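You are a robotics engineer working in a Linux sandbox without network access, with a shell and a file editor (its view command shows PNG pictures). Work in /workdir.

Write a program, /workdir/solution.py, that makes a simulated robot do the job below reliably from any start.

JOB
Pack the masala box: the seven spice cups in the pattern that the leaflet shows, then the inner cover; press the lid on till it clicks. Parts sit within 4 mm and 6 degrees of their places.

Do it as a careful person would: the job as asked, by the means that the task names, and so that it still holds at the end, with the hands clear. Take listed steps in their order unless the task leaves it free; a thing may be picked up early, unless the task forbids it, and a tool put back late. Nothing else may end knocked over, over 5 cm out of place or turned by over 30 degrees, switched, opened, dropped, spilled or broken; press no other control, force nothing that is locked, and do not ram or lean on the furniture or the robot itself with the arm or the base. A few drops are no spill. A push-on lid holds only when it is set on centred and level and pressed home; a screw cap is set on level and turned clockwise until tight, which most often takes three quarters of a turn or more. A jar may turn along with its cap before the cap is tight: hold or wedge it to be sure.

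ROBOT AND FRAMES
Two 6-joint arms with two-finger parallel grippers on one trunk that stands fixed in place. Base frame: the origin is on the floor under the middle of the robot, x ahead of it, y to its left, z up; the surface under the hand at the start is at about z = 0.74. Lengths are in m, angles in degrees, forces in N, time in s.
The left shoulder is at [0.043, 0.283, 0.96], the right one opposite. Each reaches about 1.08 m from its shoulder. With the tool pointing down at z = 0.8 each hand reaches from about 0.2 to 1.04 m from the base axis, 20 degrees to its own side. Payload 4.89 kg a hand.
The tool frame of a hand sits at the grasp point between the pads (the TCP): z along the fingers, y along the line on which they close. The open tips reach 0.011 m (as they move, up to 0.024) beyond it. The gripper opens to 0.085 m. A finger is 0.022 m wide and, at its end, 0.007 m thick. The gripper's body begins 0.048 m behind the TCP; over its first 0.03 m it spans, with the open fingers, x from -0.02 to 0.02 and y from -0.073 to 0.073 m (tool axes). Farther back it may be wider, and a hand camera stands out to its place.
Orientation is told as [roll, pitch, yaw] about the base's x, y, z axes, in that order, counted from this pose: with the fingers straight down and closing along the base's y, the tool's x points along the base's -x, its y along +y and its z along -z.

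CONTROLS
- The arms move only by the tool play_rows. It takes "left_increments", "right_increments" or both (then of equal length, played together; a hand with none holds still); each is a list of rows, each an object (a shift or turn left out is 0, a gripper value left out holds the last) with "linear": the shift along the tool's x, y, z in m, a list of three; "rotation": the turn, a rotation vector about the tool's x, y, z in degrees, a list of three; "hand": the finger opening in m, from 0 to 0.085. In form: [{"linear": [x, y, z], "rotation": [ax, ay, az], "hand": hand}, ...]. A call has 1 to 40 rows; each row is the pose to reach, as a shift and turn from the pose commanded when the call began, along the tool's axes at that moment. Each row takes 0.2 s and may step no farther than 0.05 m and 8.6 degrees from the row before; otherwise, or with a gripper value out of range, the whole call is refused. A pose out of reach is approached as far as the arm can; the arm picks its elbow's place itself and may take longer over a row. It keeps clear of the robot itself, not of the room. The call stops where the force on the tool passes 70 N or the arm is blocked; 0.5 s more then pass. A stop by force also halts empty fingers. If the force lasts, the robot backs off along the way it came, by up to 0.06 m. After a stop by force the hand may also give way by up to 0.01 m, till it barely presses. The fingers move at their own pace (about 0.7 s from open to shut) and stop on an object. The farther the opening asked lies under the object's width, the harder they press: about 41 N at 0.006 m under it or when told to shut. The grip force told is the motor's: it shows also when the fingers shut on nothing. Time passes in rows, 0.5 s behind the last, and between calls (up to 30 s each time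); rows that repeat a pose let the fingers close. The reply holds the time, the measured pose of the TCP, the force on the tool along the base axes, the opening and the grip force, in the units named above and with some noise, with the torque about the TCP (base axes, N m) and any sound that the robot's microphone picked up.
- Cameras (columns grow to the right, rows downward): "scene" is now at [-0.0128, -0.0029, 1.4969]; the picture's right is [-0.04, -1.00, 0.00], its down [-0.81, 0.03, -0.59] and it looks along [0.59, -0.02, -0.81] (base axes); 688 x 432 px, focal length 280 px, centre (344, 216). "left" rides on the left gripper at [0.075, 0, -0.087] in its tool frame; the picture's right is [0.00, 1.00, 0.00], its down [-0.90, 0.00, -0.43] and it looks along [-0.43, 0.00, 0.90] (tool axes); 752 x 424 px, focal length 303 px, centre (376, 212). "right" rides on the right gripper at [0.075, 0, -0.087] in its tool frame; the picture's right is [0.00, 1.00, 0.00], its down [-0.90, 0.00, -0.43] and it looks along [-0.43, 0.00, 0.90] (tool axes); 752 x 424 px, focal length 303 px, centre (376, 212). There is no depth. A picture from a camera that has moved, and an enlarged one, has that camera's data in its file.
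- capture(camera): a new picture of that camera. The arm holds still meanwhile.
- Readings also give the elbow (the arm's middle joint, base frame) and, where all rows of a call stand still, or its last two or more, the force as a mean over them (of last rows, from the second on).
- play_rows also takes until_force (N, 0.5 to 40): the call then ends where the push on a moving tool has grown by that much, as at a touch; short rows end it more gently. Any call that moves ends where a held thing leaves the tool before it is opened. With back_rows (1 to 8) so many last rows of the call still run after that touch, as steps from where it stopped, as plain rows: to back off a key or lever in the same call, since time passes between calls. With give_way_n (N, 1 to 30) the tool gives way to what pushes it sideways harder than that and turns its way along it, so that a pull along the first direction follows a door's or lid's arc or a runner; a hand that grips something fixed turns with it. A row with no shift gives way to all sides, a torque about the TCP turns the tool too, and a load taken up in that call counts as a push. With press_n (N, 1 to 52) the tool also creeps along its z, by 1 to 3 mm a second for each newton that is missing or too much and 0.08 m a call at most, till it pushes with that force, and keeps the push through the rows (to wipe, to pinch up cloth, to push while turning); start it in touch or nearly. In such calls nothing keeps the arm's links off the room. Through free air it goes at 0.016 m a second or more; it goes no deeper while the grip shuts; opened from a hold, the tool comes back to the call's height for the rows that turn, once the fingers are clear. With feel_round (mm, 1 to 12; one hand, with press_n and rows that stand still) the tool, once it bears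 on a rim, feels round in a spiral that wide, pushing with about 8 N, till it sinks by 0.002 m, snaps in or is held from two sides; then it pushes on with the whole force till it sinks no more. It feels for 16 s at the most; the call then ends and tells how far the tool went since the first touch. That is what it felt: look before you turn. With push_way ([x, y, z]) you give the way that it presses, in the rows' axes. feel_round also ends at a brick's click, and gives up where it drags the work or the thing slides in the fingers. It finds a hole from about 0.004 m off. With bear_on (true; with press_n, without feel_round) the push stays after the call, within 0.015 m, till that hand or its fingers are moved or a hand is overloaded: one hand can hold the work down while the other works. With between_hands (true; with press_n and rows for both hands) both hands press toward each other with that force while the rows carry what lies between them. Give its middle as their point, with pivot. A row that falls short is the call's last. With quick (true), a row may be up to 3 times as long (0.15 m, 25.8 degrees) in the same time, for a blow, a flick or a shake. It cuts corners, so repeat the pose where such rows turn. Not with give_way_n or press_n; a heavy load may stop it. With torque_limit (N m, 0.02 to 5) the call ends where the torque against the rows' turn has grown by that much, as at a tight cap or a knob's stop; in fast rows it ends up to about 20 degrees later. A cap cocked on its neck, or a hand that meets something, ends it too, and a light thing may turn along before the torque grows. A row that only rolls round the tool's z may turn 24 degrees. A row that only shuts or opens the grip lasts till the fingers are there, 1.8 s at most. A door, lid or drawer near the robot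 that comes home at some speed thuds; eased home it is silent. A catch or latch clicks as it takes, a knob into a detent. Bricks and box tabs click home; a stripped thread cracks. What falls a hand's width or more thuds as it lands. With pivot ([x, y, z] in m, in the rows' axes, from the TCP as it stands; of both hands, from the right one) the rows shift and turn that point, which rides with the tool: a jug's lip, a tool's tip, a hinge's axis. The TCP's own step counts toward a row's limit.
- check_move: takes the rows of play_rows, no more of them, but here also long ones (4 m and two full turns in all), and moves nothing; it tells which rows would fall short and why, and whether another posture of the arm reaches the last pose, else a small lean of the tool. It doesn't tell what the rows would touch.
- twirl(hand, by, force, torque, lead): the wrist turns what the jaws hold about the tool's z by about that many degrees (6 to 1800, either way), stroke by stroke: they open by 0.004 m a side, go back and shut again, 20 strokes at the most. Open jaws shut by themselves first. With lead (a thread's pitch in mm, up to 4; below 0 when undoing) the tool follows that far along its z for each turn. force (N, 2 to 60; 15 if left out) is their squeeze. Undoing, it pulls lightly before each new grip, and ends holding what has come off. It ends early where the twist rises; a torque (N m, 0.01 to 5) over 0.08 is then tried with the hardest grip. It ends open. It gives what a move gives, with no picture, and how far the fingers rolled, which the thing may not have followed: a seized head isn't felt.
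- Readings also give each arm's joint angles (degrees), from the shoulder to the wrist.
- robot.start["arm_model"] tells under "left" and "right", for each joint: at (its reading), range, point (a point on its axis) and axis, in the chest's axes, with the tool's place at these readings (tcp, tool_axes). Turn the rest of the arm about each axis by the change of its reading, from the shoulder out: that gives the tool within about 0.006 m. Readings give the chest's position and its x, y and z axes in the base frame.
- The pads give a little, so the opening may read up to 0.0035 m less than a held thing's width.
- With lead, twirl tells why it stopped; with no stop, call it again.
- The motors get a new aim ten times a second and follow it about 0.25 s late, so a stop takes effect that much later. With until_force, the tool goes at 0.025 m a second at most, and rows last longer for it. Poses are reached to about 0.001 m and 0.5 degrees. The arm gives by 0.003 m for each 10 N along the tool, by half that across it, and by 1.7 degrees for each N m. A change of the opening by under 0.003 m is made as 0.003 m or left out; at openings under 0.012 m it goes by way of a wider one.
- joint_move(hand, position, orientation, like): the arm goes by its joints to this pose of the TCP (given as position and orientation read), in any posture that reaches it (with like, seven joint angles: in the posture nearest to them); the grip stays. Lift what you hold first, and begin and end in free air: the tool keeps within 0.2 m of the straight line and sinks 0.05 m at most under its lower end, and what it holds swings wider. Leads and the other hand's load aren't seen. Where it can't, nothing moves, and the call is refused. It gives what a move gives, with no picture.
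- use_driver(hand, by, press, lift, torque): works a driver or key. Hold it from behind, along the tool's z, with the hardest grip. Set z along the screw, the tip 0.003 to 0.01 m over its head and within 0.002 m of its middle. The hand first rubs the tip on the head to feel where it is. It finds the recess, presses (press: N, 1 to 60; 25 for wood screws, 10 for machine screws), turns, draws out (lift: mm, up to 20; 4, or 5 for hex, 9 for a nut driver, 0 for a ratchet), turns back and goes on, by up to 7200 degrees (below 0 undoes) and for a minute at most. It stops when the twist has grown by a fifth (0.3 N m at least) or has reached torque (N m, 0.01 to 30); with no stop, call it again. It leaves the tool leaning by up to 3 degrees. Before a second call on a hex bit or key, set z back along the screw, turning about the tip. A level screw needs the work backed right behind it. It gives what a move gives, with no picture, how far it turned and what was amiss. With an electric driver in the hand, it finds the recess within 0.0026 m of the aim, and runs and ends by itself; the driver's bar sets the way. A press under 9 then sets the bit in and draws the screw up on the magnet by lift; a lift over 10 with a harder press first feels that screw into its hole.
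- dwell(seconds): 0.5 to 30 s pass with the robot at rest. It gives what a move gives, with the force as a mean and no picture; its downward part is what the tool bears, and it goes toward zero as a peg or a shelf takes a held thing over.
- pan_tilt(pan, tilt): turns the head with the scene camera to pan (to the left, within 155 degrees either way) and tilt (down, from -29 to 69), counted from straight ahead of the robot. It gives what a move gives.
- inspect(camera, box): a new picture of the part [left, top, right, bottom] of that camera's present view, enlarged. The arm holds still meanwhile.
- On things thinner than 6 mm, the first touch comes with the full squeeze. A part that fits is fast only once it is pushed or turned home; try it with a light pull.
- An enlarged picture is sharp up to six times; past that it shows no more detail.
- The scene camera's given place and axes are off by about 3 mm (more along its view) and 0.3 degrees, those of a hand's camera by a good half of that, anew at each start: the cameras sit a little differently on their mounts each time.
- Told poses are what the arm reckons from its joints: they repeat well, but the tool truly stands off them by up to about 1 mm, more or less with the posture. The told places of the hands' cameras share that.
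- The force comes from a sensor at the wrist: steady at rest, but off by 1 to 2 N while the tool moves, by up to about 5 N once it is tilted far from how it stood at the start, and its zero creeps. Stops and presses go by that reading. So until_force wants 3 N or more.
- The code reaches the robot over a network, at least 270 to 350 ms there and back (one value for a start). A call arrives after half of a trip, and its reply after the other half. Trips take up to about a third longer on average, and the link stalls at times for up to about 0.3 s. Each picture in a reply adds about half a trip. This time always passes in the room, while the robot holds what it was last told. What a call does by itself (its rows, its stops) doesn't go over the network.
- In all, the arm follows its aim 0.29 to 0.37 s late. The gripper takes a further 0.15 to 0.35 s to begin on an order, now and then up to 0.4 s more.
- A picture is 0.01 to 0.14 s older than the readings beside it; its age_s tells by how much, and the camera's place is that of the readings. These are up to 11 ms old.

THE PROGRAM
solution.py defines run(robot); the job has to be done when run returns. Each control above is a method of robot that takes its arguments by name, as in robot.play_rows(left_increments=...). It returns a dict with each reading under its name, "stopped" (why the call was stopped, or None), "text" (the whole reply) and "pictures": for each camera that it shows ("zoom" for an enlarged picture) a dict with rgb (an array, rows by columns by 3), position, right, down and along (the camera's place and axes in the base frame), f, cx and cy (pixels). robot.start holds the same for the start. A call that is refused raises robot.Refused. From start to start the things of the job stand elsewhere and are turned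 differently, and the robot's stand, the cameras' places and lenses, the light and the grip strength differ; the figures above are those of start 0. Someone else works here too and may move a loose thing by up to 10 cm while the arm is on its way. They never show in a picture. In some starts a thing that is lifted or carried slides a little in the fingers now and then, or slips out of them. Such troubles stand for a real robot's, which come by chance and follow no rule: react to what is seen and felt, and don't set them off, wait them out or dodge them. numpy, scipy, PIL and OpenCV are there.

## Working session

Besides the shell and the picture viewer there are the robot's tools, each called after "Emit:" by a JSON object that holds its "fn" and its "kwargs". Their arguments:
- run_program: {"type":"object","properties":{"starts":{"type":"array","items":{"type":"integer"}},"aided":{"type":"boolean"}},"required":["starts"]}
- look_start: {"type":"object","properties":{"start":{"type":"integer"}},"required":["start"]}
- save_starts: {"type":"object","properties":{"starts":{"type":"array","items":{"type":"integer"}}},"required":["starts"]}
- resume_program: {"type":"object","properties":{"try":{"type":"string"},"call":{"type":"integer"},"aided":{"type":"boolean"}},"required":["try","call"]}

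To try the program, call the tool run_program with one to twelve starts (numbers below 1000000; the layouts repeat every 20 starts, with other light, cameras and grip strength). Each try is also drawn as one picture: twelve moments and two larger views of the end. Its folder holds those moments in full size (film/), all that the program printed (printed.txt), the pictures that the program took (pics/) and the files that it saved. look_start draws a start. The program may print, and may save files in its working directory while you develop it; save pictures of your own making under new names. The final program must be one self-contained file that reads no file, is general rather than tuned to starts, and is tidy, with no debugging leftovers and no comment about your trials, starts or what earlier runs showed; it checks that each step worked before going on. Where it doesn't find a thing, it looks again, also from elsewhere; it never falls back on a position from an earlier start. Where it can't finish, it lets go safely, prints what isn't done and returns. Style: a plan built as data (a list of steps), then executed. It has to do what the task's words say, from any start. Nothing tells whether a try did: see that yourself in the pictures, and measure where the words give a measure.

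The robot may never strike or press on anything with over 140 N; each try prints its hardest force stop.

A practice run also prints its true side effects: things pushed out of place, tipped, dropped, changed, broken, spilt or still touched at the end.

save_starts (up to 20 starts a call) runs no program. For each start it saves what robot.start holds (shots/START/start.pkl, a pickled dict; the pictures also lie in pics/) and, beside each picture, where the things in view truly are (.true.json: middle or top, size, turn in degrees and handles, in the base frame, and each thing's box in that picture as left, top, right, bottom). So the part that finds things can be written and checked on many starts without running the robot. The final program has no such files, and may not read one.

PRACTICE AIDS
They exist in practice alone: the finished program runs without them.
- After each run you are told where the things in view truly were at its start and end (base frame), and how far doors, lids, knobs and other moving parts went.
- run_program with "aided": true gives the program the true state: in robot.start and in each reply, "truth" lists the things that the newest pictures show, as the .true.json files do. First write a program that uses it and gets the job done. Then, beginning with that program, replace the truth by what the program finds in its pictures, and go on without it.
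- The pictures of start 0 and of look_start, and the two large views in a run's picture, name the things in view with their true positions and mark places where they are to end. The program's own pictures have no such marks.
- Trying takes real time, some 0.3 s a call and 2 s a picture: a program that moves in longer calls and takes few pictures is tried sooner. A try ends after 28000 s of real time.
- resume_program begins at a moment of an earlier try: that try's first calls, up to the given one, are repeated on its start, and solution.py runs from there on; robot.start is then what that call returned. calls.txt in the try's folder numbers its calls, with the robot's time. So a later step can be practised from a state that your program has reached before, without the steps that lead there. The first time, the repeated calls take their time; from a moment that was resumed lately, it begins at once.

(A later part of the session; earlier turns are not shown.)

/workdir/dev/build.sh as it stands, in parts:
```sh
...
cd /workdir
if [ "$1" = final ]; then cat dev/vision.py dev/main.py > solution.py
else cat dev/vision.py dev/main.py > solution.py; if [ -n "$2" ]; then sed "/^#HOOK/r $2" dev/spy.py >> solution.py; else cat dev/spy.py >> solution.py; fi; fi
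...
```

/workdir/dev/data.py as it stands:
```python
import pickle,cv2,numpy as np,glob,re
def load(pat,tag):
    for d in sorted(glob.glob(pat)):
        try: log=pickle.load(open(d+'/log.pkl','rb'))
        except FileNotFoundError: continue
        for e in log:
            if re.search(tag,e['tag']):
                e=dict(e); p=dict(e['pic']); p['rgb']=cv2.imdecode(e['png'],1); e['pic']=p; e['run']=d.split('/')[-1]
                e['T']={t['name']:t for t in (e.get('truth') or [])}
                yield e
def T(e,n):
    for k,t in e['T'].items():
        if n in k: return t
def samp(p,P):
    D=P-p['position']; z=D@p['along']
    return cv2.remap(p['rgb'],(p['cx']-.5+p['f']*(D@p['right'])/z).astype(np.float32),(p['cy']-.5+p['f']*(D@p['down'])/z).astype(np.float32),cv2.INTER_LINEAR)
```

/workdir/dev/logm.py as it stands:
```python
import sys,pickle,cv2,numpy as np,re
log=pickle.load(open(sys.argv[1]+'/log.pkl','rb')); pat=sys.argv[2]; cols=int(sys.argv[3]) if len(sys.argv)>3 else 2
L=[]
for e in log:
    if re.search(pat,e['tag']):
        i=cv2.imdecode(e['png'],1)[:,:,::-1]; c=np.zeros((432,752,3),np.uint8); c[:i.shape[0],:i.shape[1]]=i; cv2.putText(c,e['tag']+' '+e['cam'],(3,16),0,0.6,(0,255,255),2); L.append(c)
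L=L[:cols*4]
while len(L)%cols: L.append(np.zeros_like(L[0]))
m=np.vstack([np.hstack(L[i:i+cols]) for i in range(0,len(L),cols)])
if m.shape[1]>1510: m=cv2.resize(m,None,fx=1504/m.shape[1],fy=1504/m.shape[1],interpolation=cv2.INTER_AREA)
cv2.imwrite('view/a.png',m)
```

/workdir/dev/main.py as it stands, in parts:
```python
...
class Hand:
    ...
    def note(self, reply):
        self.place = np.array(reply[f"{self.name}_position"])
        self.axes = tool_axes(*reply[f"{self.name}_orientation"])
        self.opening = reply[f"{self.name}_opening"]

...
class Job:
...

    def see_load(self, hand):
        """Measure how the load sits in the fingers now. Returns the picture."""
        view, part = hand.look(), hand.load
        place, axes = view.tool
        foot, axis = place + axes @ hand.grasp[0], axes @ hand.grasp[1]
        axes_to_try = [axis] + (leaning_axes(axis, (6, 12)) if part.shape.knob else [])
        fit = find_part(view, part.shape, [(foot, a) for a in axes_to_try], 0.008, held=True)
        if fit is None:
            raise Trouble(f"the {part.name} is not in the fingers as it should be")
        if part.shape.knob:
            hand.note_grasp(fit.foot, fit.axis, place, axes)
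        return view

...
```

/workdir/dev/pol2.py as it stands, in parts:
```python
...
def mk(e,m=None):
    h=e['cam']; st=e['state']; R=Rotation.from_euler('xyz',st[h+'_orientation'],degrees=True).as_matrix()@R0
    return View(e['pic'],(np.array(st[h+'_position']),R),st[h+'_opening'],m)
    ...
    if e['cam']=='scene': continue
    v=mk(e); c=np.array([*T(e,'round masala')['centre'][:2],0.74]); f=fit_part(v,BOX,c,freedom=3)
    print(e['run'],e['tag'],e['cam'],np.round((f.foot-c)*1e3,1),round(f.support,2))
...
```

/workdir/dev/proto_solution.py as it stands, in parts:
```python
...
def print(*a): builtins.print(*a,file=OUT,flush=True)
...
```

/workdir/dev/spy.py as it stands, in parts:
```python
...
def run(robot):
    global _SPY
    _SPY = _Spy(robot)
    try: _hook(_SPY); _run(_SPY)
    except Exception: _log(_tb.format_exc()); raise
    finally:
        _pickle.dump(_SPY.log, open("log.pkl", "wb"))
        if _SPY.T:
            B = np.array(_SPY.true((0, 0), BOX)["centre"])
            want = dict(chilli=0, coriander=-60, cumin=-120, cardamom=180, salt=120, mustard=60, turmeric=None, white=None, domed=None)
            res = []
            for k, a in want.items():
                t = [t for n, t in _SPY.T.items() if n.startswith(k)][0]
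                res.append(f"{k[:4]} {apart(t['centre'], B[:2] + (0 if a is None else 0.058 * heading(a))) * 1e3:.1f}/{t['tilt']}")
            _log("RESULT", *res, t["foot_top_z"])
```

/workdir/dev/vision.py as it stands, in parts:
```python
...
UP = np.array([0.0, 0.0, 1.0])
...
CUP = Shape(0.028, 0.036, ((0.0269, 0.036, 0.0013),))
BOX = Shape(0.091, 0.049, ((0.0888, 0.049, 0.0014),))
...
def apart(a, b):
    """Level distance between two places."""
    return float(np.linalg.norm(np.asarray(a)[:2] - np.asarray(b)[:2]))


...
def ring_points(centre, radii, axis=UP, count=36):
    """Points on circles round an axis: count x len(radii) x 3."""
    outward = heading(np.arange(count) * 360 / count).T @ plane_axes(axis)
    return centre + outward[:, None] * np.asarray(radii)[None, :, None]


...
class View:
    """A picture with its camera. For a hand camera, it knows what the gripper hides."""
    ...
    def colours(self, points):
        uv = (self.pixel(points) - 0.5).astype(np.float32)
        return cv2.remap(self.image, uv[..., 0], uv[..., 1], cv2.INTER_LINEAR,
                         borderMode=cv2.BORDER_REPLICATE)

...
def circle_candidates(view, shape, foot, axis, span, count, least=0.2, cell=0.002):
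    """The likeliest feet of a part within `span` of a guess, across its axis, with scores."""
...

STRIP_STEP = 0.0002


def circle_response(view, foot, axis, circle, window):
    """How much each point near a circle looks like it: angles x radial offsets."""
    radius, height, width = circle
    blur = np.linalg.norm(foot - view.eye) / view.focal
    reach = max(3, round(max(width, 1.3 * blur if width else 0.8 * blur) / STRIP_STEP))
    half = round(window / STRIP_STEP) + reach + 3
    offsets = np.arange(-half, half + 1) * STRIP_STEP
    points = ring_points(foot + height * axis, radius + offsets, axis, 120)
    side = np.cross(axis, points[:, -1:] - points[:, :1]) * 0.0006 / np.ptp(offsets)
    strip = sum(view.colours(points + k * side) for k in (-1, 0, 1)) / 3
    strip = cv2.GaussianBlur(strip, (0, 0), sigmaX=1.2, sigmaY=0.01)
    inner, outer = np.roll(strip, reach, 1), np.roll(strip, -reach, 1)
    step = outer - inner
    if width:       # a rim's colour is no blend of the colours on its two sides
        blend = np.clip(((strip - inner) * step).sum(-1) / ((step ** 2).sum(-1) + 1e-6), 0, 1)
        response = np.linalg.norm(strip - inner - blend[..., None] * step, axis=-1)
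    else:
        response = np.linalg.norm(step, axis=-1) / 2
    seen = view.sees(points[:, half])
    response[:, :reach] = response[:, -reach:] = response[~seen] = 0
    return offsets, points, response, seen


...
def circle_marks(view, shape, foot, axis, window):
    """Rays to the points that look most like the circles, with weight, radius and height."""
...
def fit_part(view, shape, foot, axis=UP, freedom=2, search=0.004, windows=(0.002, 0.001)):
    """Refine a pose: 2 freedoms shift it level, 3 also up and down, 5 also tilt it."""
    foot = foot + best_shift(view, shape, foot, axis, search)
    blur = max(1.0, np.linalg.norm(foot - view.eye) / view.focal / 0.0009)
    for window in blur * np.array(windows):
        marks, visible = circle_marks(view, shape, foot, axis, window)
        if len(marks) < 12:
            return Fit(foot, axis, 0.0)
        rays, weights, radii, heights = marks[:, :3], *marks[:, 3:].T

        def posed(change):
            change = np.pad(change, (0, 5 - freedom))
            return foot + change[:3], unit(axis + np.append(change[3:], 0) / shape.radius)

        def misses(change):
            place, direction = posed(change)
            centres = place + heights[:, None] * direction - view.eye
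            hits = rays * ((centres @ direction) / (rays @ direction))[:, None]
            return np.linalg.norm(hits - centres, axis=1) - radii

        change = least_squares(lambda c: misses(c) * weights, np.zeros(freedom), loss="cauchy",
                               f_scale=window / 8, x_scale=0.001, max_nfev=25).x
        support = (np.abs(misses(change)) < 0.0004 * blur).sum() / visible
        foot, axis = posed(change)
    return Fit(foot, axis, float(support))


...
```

```bash
cd /workdir && awk '/set cup no. 4/{f=1} f' runs/015_start10/out.txt | cut -c1-150 | head -18; tail -22 runs/015_start1/out.txt | cut -c1-230 | sed 's/stopped in row[^,]*/STOP/'; python3 dev/logm.py runs/015_start10 '^(9[0-9]|10[0-9]) ' 2
```

```text
STEP #87 191.2s set cup no. 4 in its place
      see #90 cup sup 0.80 at [0.6177, 0.3284, 0.7403] tilt 0.0 err [-0.3 -0.6  0.3] true tilt 0 0.1s
      see #92 cup held sup 1.00 at [0.6174, 0.3285, 0.7411] tilt 0.0 err [-0.6 -0.5  1.1] true tilt 0 0.0s
   #93 205.1s creep<pick<pack [0.6183, 0.3288, 0.7945] [-0.1, 0.1, -0.2] F [-0.1, -0.6, -0.5] M [0.1, -0.01, 0.03] 0.0223 []
      see #96 cup held sup 0.89 at [0.616, 0.3283, 0.8069] tilt 0.1 err [-2.  -0.7  1.9] true tilt 1 0.0s
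      see #98 cup held sup 0.70 at [0.7377, 0.0185, 0.8065] tilt 0.2 err [-1.3  0.5  2.5] true tilt 1 0.0s
      see #98 box sup 0.94 at [0.7654, -0.0334, 0.7401] tilt 0.0 err [-0.6 -0.4  0.6] true tilt 0 0.1s
      see #100 cup held sup 0.75 at [0.7351, 0.0173, 0.8069] tilt 0.5 err [-1.   0.5  2.9] true tilt 2 0.0s
      see #100 box sup 0.91 at [0.7655, -0.0333, 0.7399] tilt 0.0 err [-0.5 -0.3  0.4] true tilt 0 0.1s
   #101 222.6s creep<set_in<pack [0.7361, 0.0173, 0.7987] [0.1, -0.4, -59.8] F [-0.3, -1.1, 0.3] M [0.17, -0.02, 0.02] 0.0404 []
      see #104 box sup 0.82 at [0.7655, -0.0332, 0.7399] tilt 0.0 err [-0.5 -0.2  0.4] true tilt 0 0.1s
      see #104 cup sup 0.68 at [0.7369, 0.0165, 0.7403] tilt 0.0 err [-0.1 -0.5 -3.7] true tilt 0 0.2s
TROUBLE set cup no. 4 in its place the cup no. 4 does not lie at its seat
STEP #104 226.1s make safe
STEP #104 226.1s set cup no. 4 in its place
      see #106 cup NONE 0.2s
      see #108 cup sup 0.53 at [0.7382, 0.0159, 0.7403] tilt 0.0 err [ 1.2 -1.1 -3.7] true tilt 0 0.2s
      see #110 cup NONE 0.2s
   #157 349.9s creep<pick<pack [0.7873, -0.3446, 0.7683] [-0.2, 0.3, -0.3] F [0.0, 0.7, 0.2] M [-0.11, 0.02, -0.01] 0.0404 []
      see #160 cover held sup 0.87 at [0.7873, -0.3437, 0.8038] tilt 0.6 err [-0.8  0.3 -0.7] true tilt 0 0.1s
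      see #162 cover held sup 0.90 at [0.7296, -0.0909, 0.8045] tilt 0.6 err [-0.4 -0.  -1. ] true tilt 1 0.1s
   #163 362.2s creep<set_in<pack [0.7301, -0.0913, 0.8084] [0.2, 0.4, 0.1] F [0.0, 0.5, 0.9] M [-0.19, -0.07, 0.01] 0.018 ['STOP
      see #166 box sup 0.93 at [0.7294, -0.091, 0.7394] tilt 0.0 err [-0.6 -1.  -0.1] true tilt 0 0.1s
      see #166 cover sup 0.98 at [0.7302, -0.091, 0.7791] tilt 0.1 err [-0.8 -1.  -0.4] true tilt 0 0.2s
STEP #166 365.6s set the lid on
      see #169 box sup 0.96 at [0.7295, -0.0899, 0.74] tilt 0.0 err [-0.5  0.1  0.5] true tilt 0 0.1s
      see #171 lid sup 0.91 at [0.7997, 0.1321, 0.74] tilt 0.4 err [-0.5  0.  -0. ] true tilt 0 0.3s
      see #173 lid held sup 0.90 at [0.7997, 0.1322, 0.74] tilt 0.3 err [-0.5  0.2  0. ] true tilt 0 0.1s
   #174 386.8s creep<pick<pack [0.7994, 0.1315, 0.7895] [0.1, -0.4, -0.4] F [0.2, -0.1, 0.7] M [-0.01, 0.03, -0.02] 0.05 []
      see #177 lid held sup 0.91 at [0.7996, 0.1314, 0.8045] tilt 0.5 err [-0.2 -0.6  0.5] true tilt 1 0.1s
      see #179 lid held sup 0.94 at [0.7298, -0.0898, 0.8055] tilt 0.1 err [-0.2  0.2  0.5] true tilt 0 0.1s
   #180 398.9s creep<set_in<pack [0.7299, -0.0899, 0.8309] [0.0, -0.4, 0.1] F [0.5, -0.1, 1.0] M [0.07, 0.06, -0.04] 0.028 ['STOP
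      see #183 lid sup 0.93 at [0.7298, -0.0898, 0.7813] tilt 0.5 err [-0.1  0.1  0.3] true tilt 0 0.3s
STEP #183 402.0s press the lid till it clicks
      see #186 lid sup 0.91 at [0.7302, -0.0907, 0.7809] tilt 0.3 err [ 0.3 -0.7 -0.1] true tilt 0 0.3s
   #188 417.1s creep<press_lid [0.7297, -0.0905, 0.8503] [0.0, 0.0, 0.2] F [0.1, 0.2, 0.4] M [-0.03, 0.01, 0.01] 0.0 ['STOP
   #189 419.5s press<press_lid [0.7299, -0.0905, 0.8492] [0.0, -0.1, 0.2] F [-6.8, -2.6, 28.0] M [-0.1, 0.29, 0.02] 0.0 ['heard: snap']
      see #192 lid sup 0.90 at [0.7298, -0.0908, 0.7795] tilt 0.2 err [-0.1 -0.8 -0.5] true tilt 0 0.2s
STEP #192 422.1s take the hands clear
RESULT chil 1.4/0 cori 1.0/0 cumi 0.2/0 card 1.0/0 salt 0.8/0 must 0.8/0 turm 0.0/0 whit 1.0/0 dome 0.0/0 [0.78, 0.826]
```

View /workdir/view/a.png

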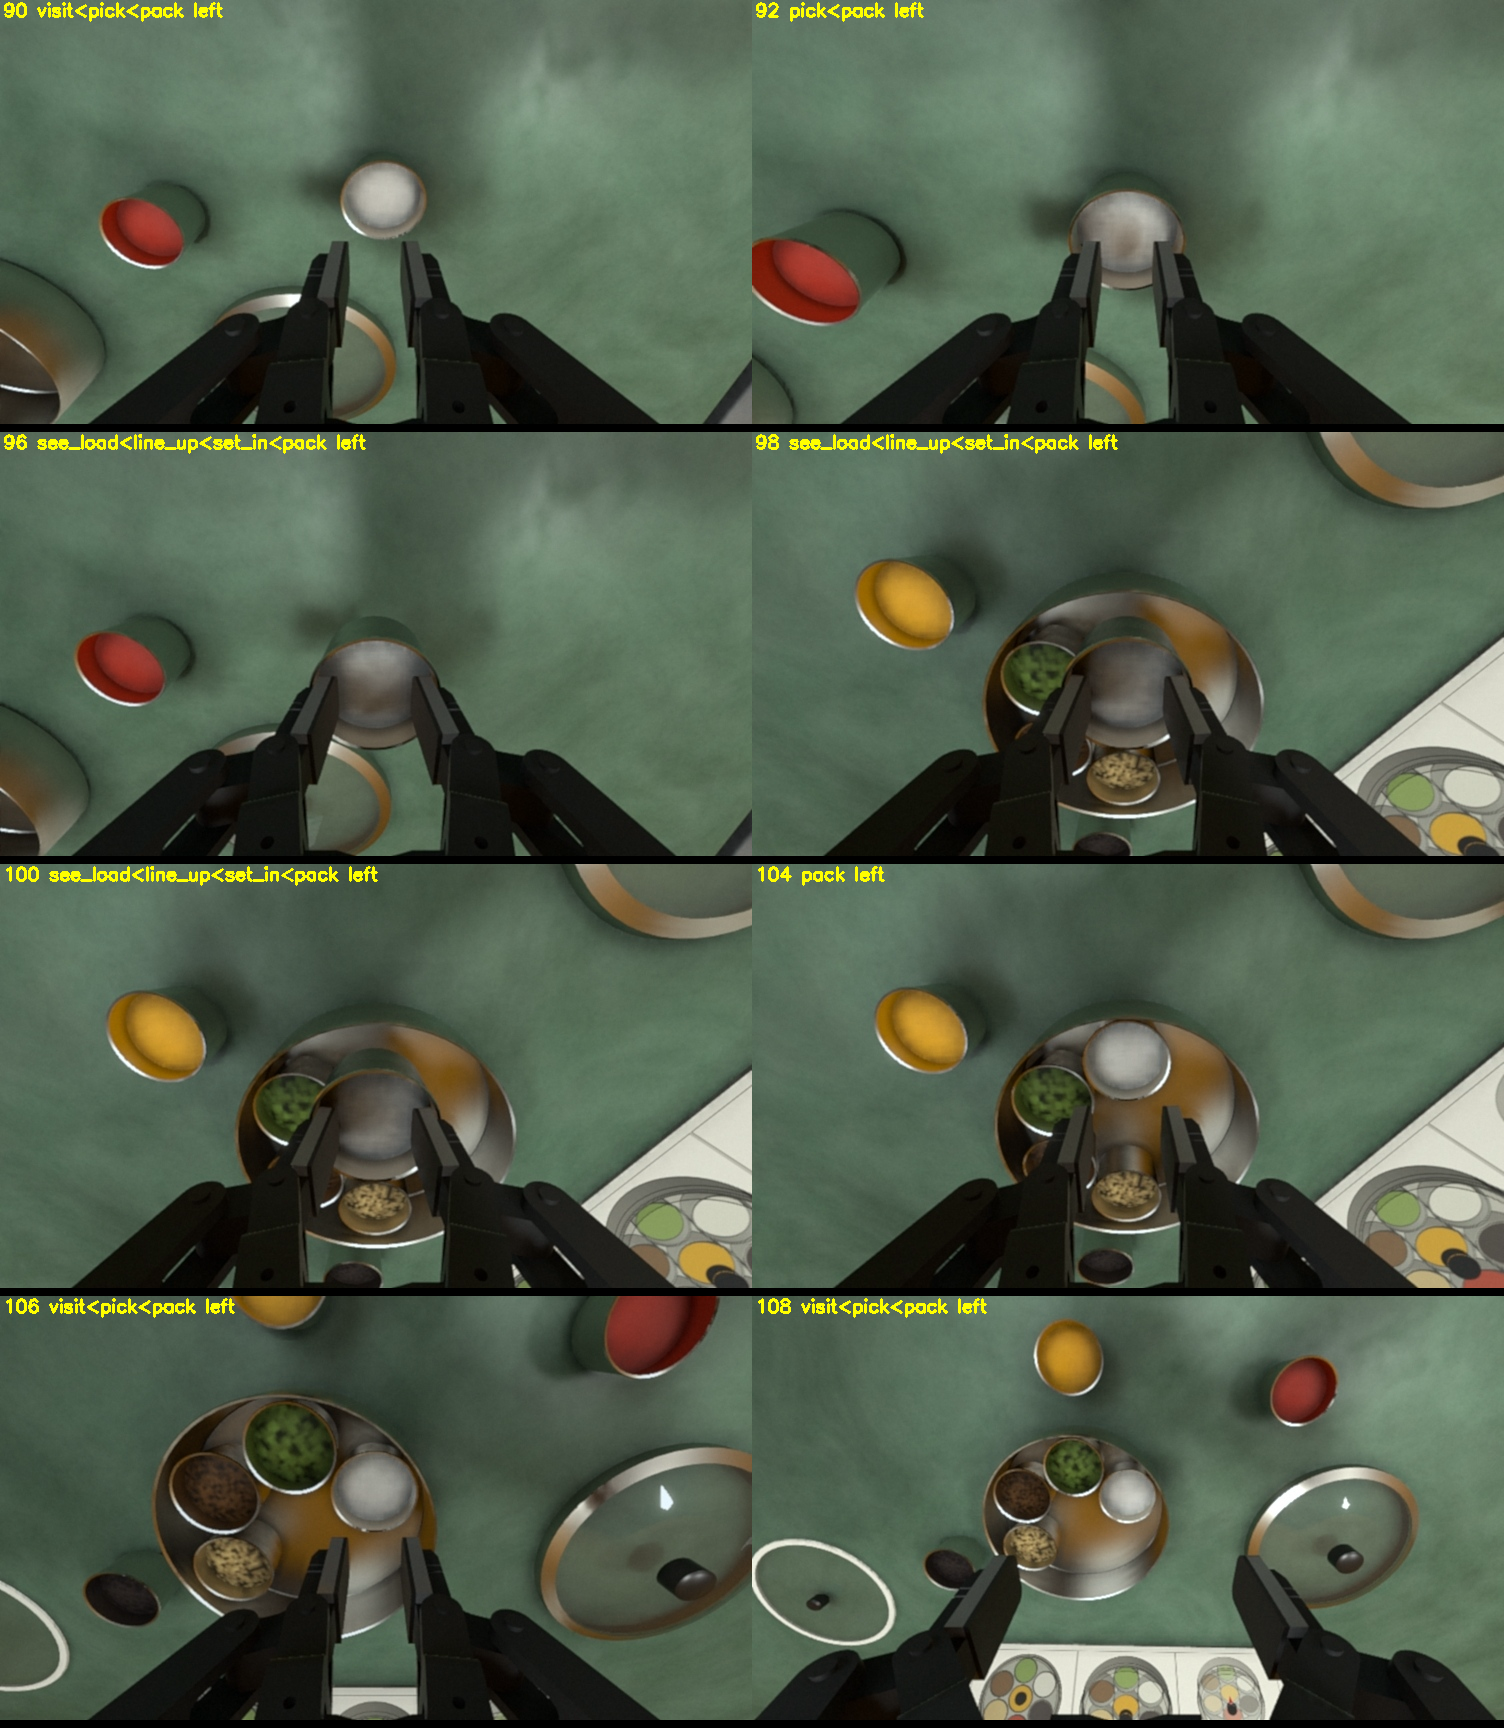

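```bash
cd /workdir && cat > dev/t8.py <<'E'
import sys; sys.path.insert(0,'dev')
from pol2 import *
import vision
from multiprocessing import Pool
np.set_printoptions(precision=2,suppress=True,linewidth=200)
def work(d):
    rows=[]; seen=set()
    for e in load(d,r'^\d+ (visit<pick|pack|visit<check)'):
        if e['cam']=='scene': continue
        v=mk(e,e['mounts'][e['cam']][0]); tab=e['mounts'][e['cam']][1]; tp=v.tool[0]
        cups={n:np.array(t['centre'])-0.018*UP for n,t in e['T'].items() if 'cup' in n}
        if not cups: continue
        n0=min(cups,key=lambda n:apart(cups[n],tp))
        if apart(cups[n0],tp)>0.05: continue
        key=(e['cam'],tuple(np.round(tp,2)),round(v.opening,2),round(float(v.tool[1][0,1]),1),len([c for c in cups.values() if c[2]>0.742]))
        if key in seen: continue
        seen.add(key)
        z=tab+(0.004 if cups[n0][2]>0.742 else 0)
        for c,s in circle_candidates(v,CUP,np.append(tp[:2],z),UP,(0.1,0.1),14):
            f=fit_part(v,CUP,c); n=min(cups,key=lambda n:apart(cups[n],f.foot)); dd=apart(cups[n],f.foot)
            true=dd<0.004
            if true and (abs(cups[n][2]-z)>0.002 or (n!=n0 and 'check' not in e['tag'])): continue
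            if not true and any(apart(cups[m],f.foot)<0.04 for m in cups if m!=n0): continue
            rows.append((true,s,f.support,*((f.foot-cups[n])[:2]*1e3),n[:4],z>0.742,e['run'],e['tag'][:12],e['cam'],dd))
    return rows
if __name__=='__main__':
    R=sum(Pool(2).map(work,sorted(sum([glob.glob('runs/'+p) for p in sys.argv[1:]],[]))),[])
    pickle.dump(R,open('view/t8.pkl','wb'))
    best={}
    for r in R:
        if r[0]:
            k=(r[5],r[7],r[8]); best[k]=max(best.get(k,r),r,key=lambda r:r[2])
    Tr=list(best.values()); F=[r for r in R if not r[0]]
    for n in sorted({r[5] for r in Tr}):
        for ib in (False,True):
            a=np.array([r[1:5] for r in Tr if r[5]==n and r[6]==ib]); print(n,ib,len(a),'min',a.min(0)[:2],'mean',a.mean(0),'sd',a.std(0)[2:])
    for w in (0,0.5,1):
        q=lambda r:r[2]+w*r[1]
        print('w',w,'true',[(round(q(r),2),r[5]) for r in sorted(Tr,key=q)[:5]],'false',[(round(q(r),2),r[5],round(r[-1]*1e3)) for r in sorted(F,key=q)[-5:]],len(F))
E
time python3 dev/t8.py '014*' '015*'
```

```text
card False 5 min [0.8  0.68] mean [ 0.83  0.83 -0.66 -0.34] sd [0.69 0.17]
card True 13 min [0.55 0.7 ] mean [ 0.66  0.81 -0.15 -0.29] sd [0.77 0.44]
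chil False 4 min [0.88 0.88] mean [ 0.88  0.93 -0.47 -0.  ] sd [0.29 0.36]
chil True 8 min [0.69 0.94] mean [ 0.79  0.97 -0.29 -0.27] sd [0.35 0.39]
cori False 5 min [0.77 0.56] mean [ 0.79  0.73 -0.68 -0.33] sd [0.68 0.34]
cori True 10 min [0.54 0.53] mean [ 0.6   0.76 -0.43 -0.17] sd [0.61 0.5 ]
cumi False 5 min [0.86 0.81] mean [ 0.87  0.87 -0.22  0.29] sd [0.13 0.67]
cumi True 12 min [0.6  0.64] mean [0.75 0.83 0.13 0.35] sd [0.63 0.69]
must False 4 min [0.88 0.59] mean [ 0.9   0.68 -0.77  0.07] sd [0.68 0.55]
must True 13 min [0.61 0.84] mean [ 0.77  0.94 -0.07 -0.06] sd [0.74 0.87]
salt False 5 min [0.81 0.49] mean [ 0.85  0.57 -0.01  0.09] sd [0.61 0.83]
salt True 15 min [0.69 0.39] mean [ 0.84  0.55 -0.67 -0.16] sd [0.65 1.38]
turm False 4 min [0.84 0.77] mean [ 0.89  0.85 -0.76 -0.23] sd [0.51 0.4 ]
turm True 15 min [0.35 0.65] mean [ 0.64  0.79 -0.6  -0.08] sd [0.58 0.61]
w 0 true [(0.39, 'salt'), (0.42, 'salt'), (0.45, 'salt'), (0.47, 'salt'), (0.49, 'salt')] false [(0.42, 'salt', 49), (0.42, 'must', 5), (0.43, 'cumi', 7), (0.45, 'salt', 8), (0.48, 'salt', 7)] 538
w 0.5 true [(0.8, 'salt'), (0.84, 'cori'), (0.86, 'salt'), (0.87, 'salt'), (0.88, 'cori')] false [(0.68, 'salt', 6), (0.7, 'salt', 8), (0.72, 'salt', 7), (0.73, 'cumi', 7), (0.74, 'salt', 7)] 538
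w 1 true [(1.08, 'turm'), (1.15, 'cori'), (1.19, 'cori'), (1.19, 'turm'), (1.21, 'cori')] false [(0.96, 'must', 4), (0.96, 'salt', 6), (0.99, 'salt', 7), (1.03, 'cumi', 7), (1.06, 'salt', 7)] 538
real	0m16.417s
user	0m26.537s
sys	0m0.319s
```

```bash
cd /workdir && cat > dev/pol4.py <<'E'
import sys; sys.path.insert(0,'dev')
from pol2 import *
R=pickle.load(open('view/t8.pkl','rb')); best={}
for r in R:
    if r[0]: k=(r[5],r[7],r[8]); best[k]=max(best.get(k,r),r,key=lambda r:r[2])
Tr=sorted(best.values(),key=lambda r:r[2])
sel=[r for r in Tr if r[5]=='salt'][:14:2]+[r for r in Tr if r[5]!='salt'][:5]
L=[]
for r in sel:
    e=next(load('runs/'+r[7],'^'+r[8].split()[0]+' ')); v=mk(e,e['mounts'][e['cam']][0]); t=[t for n,t in e['T'].items() if n.startswith(r[5])][0]
    c=np.array(t['centre'])-0.018*UP; f=fit_part(v,CUP,c); f3=fit_part(v,CUP,c,freedom=3); print(r[5],r[7],r[8],np.round((f.foot-c)*1e3,1),round(f.support,2),np.round((f3.foot-c)*1e3,1),round(f3.support,2))
    P=ring_points(c+0.036*UP,0.0269+np.arange(-0.006,0.006,0.0001),count=600).transpose(1,0,2)
    im=(v.colours(P)**2*255).astype(np.uint8); im[60,::12]=(0,255,255)
    mk_,_=circle_marks(v,CUP,f.foot,UP,0.001)
    for q in mk_:
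        p=v.eye+q[:3]*(c[2]+0.036-v.eye[2])/q[2]-c; a=np.degrees(np.arctan2(p[1],p[0]))%360
        cv2.circle(im,(int(a*600/360),int(round((np.hypot(*p[:2])-0.0209)/0.0001))),1,(255,0,255),-1)
    g=np.arange(-0.036,0.036,0.0006); top=(v.colours(c+0.036*UP+np.dstack([*np.meshgrid(-g,-g,indexing='ij'),np.zeros((120,120))]))**2*255).astype(np.uint8)
    L.append(np.pad(np.hstack([im,top]),((0,4),(0,6),(0,0)),constant_values=255))
cv2.imwrite('view/a.png',np.vstack([np.hstack(L[i:i+2]) for i in range(0,len(L)-1,2)])[:,:,::-1])
E
python3 dev/pol4.py
```

```text
salt 015_start10 106 visit<pi [-1.6 -2.1  0. ] 0.45 [-1.2 -2.2 -1.1] 0.45
salt 015_start1 95 pack [-0.5  0.9  0. ] 0.45 [-2.6  2.2  5.6] 0.66
salt 015_start10 90 visit<pic [-0.9 -1.   0. ] 0.42 [-0.9 -1.   0.3] 0.42
salt 014_start0 80 visit<pic [0.9 1.1 0. ] 0.66 [ 1.4  1.1 -0.9] 0.75
salt 015_start0 83 visit<pic [0.5 0.8 0. ] 0.57 [ 1.1  0.9 -1.2] 0.73
salt 014_start0 94 pack [0.7 2.2 0. ] 0.52 [ 1.   1.7 -2.2] 0.65
salt 015_start1 81 visit<pic [-0.6 -0.8  0. ] 0.57 [-1.1 -0.5  1.5] 0.62
cori 015_start10 57 pack [-0.5 -0.8  0. ] 0.55 [-0.5 -0.8  0. ] 0.55
cori 015_start4 32 visit<pic [ 0.4 -0.   0. ] 0.58 [ 1.3 -0.2 -1.5] 0.59
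cori 015_start4 46 pack [0.1 0.2 0. ] 0.54 [ 0.5 -0.3 -1.1] 0.58
must 015_start1 98 visit<pic [-1.  -0.8  0. ] 0.61 [ 1.2 -1.7 -6.2] 0.64
must 014_start0 97 visit<pic [-1.2  0.6  0. ] 0.62 [ 0.9 -0.4 -6.4] 0.67
```

View /workdir/view/a.png

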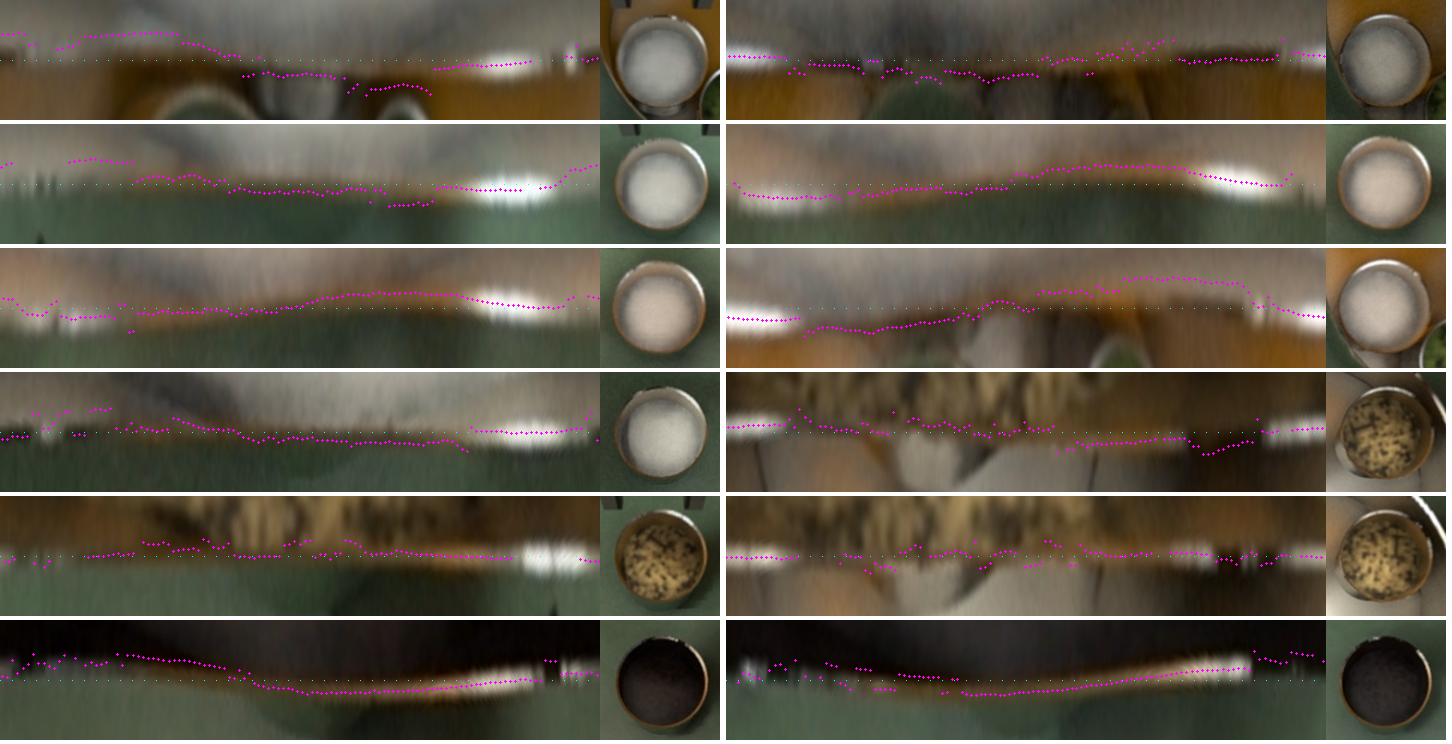

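```bash
cd /workdir && python3 - <<'E'
s=open('dev/vision.py').read()
s=s.replace('''        response = np.linalg.norm(strip - inner - blend[..., None] * step, axis=-1)
''','''        response = np.linalg.norm(strip - inner - blend[..., None] * step, axis=-1)
        response = MIX(response, np.linalg.norm(step, axis=-1))
''').replace("STRIP_STEP = 0.0002","STRIP_STEP = 0.0002\nMIX = lambda r, s: r\nBAND = 0.0004").replace("< 0.0004 * blur","< BAND * blur")
open('dev/vision_x.py','w').write(s)
E
cat > dev/t9.py <<'E'
import sys; sys.path.insert(0,'dev')
from data import *
import vision_x as V; from vision_x import *
from multiprocessing import Pool
np.set_printoptions(precision=2,suppress=True,linewidth=200)
R0=np.diag([-1.,1.,-1.])
def mk(e,m=None):
    h=e['cam']; st=e['state']; R=Rotation.from_euler('xyz',st[h+'_orientation'],degrees=True).as_matrix()@R0
    return View(e['pic'],(np.array(st[h+'_position']),R),st[h+'_opening'],m)
VAR={'ridge':lambda r,s:r,'sum.1':lambda r,s:r+.1*s,'sum.2':lambda r,s:r+.2*s,'sum.35':lambda r,s:r+.35*s,'sum.5':lambda r,s:r+.5*s,'hyp.25':lambda r,s:np.hypot(r,.25*s),'hyp.5':lambda r,s:np.hypot(r,.5*s)}
def work(d):
    rows=[]; seen=set(); rng=np.random.default_rng(0)
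    for e in load(d,r'^\d+ (visit<pick|pack|visit<check|see_load|visit<pack)'):
        if e['cam']=='scene': continue
        v=mk(e,e['mounts'][e['cam']][0]); tab=e['mounts'][e['cam']][1]; tp=v.tool[0]
        cups={n:np.array(t['centre'])-0.018*UP for n,t in e['T'].items() if 'cup' in n}
        key=(e['tag'].split()[1][:6],e['cam'],tuple(np.round(tp,2)),round(v.opening,2),round(float(v.tool[1][0,1]),1),len([c for c in cups.values() if c[2]>0.742]))
        if key in seen: continue
        seen.add(key); jobs=[]
        b=T(e,'round masala'); 
        covered=any(T(e,n) and apart(T(e,n)['centre'],b['centre'])<0.1 for n in ('domed',)) or T(e,'inner') and T(e,'inner')['foot_top_z'][0]>0.79 if b else True
        if b and apart(b['centre'],tp)<0.07 and not covered: jobs.append(('box'+('H' if 'see_load' in e['tag'] else ''),BOX,np.array([*b['centre'][:2],tab]),3))
        if 'see_load' not in e['tag'] and 'visit<pack' not in e['tag'] and not (T(e,'inner') and b and apart(T(e,'inner')['centre'],b['centre'])<0.1):
            for n,c in cups.items():
                if apart(c,tp)<(0.07 if 'check' in e['tag'] else 0.02): jobs.append((n[:4],CUP,np.array([*c[:2],tab+(0.004 if c[2]>0.742 else 0)]),2))
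        for n,sh,c,fr in jobs:
            c0=c+[*rng.uniform(-.0015,.0015,2),0]
            for k,m in VAR.items():
                V.MIX=m; f=fit_part(v,sh,c0,freedom=fr); rows.append((k,n,e['run']+e['cam'],*((f.foot-c)*1e3),f.support))
    return rows
if __name__=='__main__':
    R=sum(Pool(2).map(work,sorted(sum([glob.glob('runs/'+p) for p in sys.argv[1:]],[]))),[])
    for k in VAR:
        Q=[r for r in R if r[0]==k]; off={g:np.median([r[3:5] for r in Q if r[2]==g],0) for g in {r[2] for r in Q}}
        out=[]
        for n in sorted({r[1] for r in Q}):
            a=np.array([[np.linalg.norm(np.subtract(r[3:5],off[r[2]])),r[6]] for r in Q if r[1]==n]); out.append(f"{n} {np.sqrt((a[:,0]**2).mean()):.2f}/{a[:,0].max():.1f}/{a[:,1].min()*100:.0f}")
        print(k.ljust(7),*out)
E
time python3 dev/t9.py '014*' '015*'
```

```text
ridge   box 0.42/1.0/54 boxH 0.52/1.3/51 card 0.59/0.8/68 chil 0.37/0.5/88 cori 0.43/0.6/53 cumi 0.50/0.9/64 must 0.53/0.8/59 salt 1.24/2.6/36 turm 0.41/0.7/68
sum.1   box 0.38/0.8/74 boxH 0.42/1.1/65 card 0.57/0.9/76 chil 0.37/0.5/91 cori 0.43/0.6/71 cumi 0.52/1.0/90 must 0.48/0.6/78 salt 0.73/1.8/53 turm 0.79/2.6/58
sum.2   box 0.35/0.8/70 boxH 0.36/0.8/75 card 0.58/0.9/82 chil 0.38/0.5/89 cori 0.43/0.6/75 cumi 0.53/1.0/86 must 0.59/1.7/80 salt 0.69/1.6/61 turm 0.72/2.3/78
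sum.35  box 0.31/0.7/77 boxH 0.35/0.9/61 card 0.59/1.0/81 chil 0.39/0.5/81 cori 0.43/0.6/80 cumi 0.53/1.0/78 must 0.89/2.3/74 salt 0.58/1.4/66 turm 0.71/2.1/74
sum.5   box 0.52/2.1/77 boxH 0.43/1.6/72 card 0.77/1.3/65 chil 0.94/1.9/62 cori 0.46/0.7/79 cumi 0.76/1.9/57 must 1.18/2.4/73 salt 0.76/1.4/58 turm 1.04/2.5/62
hyp.25  box 0.35/0.8/74 boxH 0.36/0.9/77 card 0.59/1.0/75 chil 0.38/0.5/78 cori 0.43/0.6/78 cumi 0.56/1.2/77 must 0.64/1.4/72 salt 0.66/1.3/53 turm 0.71/2.1/80
hyp.5   box 0.82/2.3/66 boxH 0.48/1.7/63 card 1.07/1.8/60 chil 1.20/1.9/61 cori 0.73/1.6/65 cumi 1.10/2.0/52 must 1.19/1.9/61 salt 0.86/1.5/58 turm 1.23/2.1/58
real	0m16.424s
user	0m27.632s
sys	0m0.446s
```

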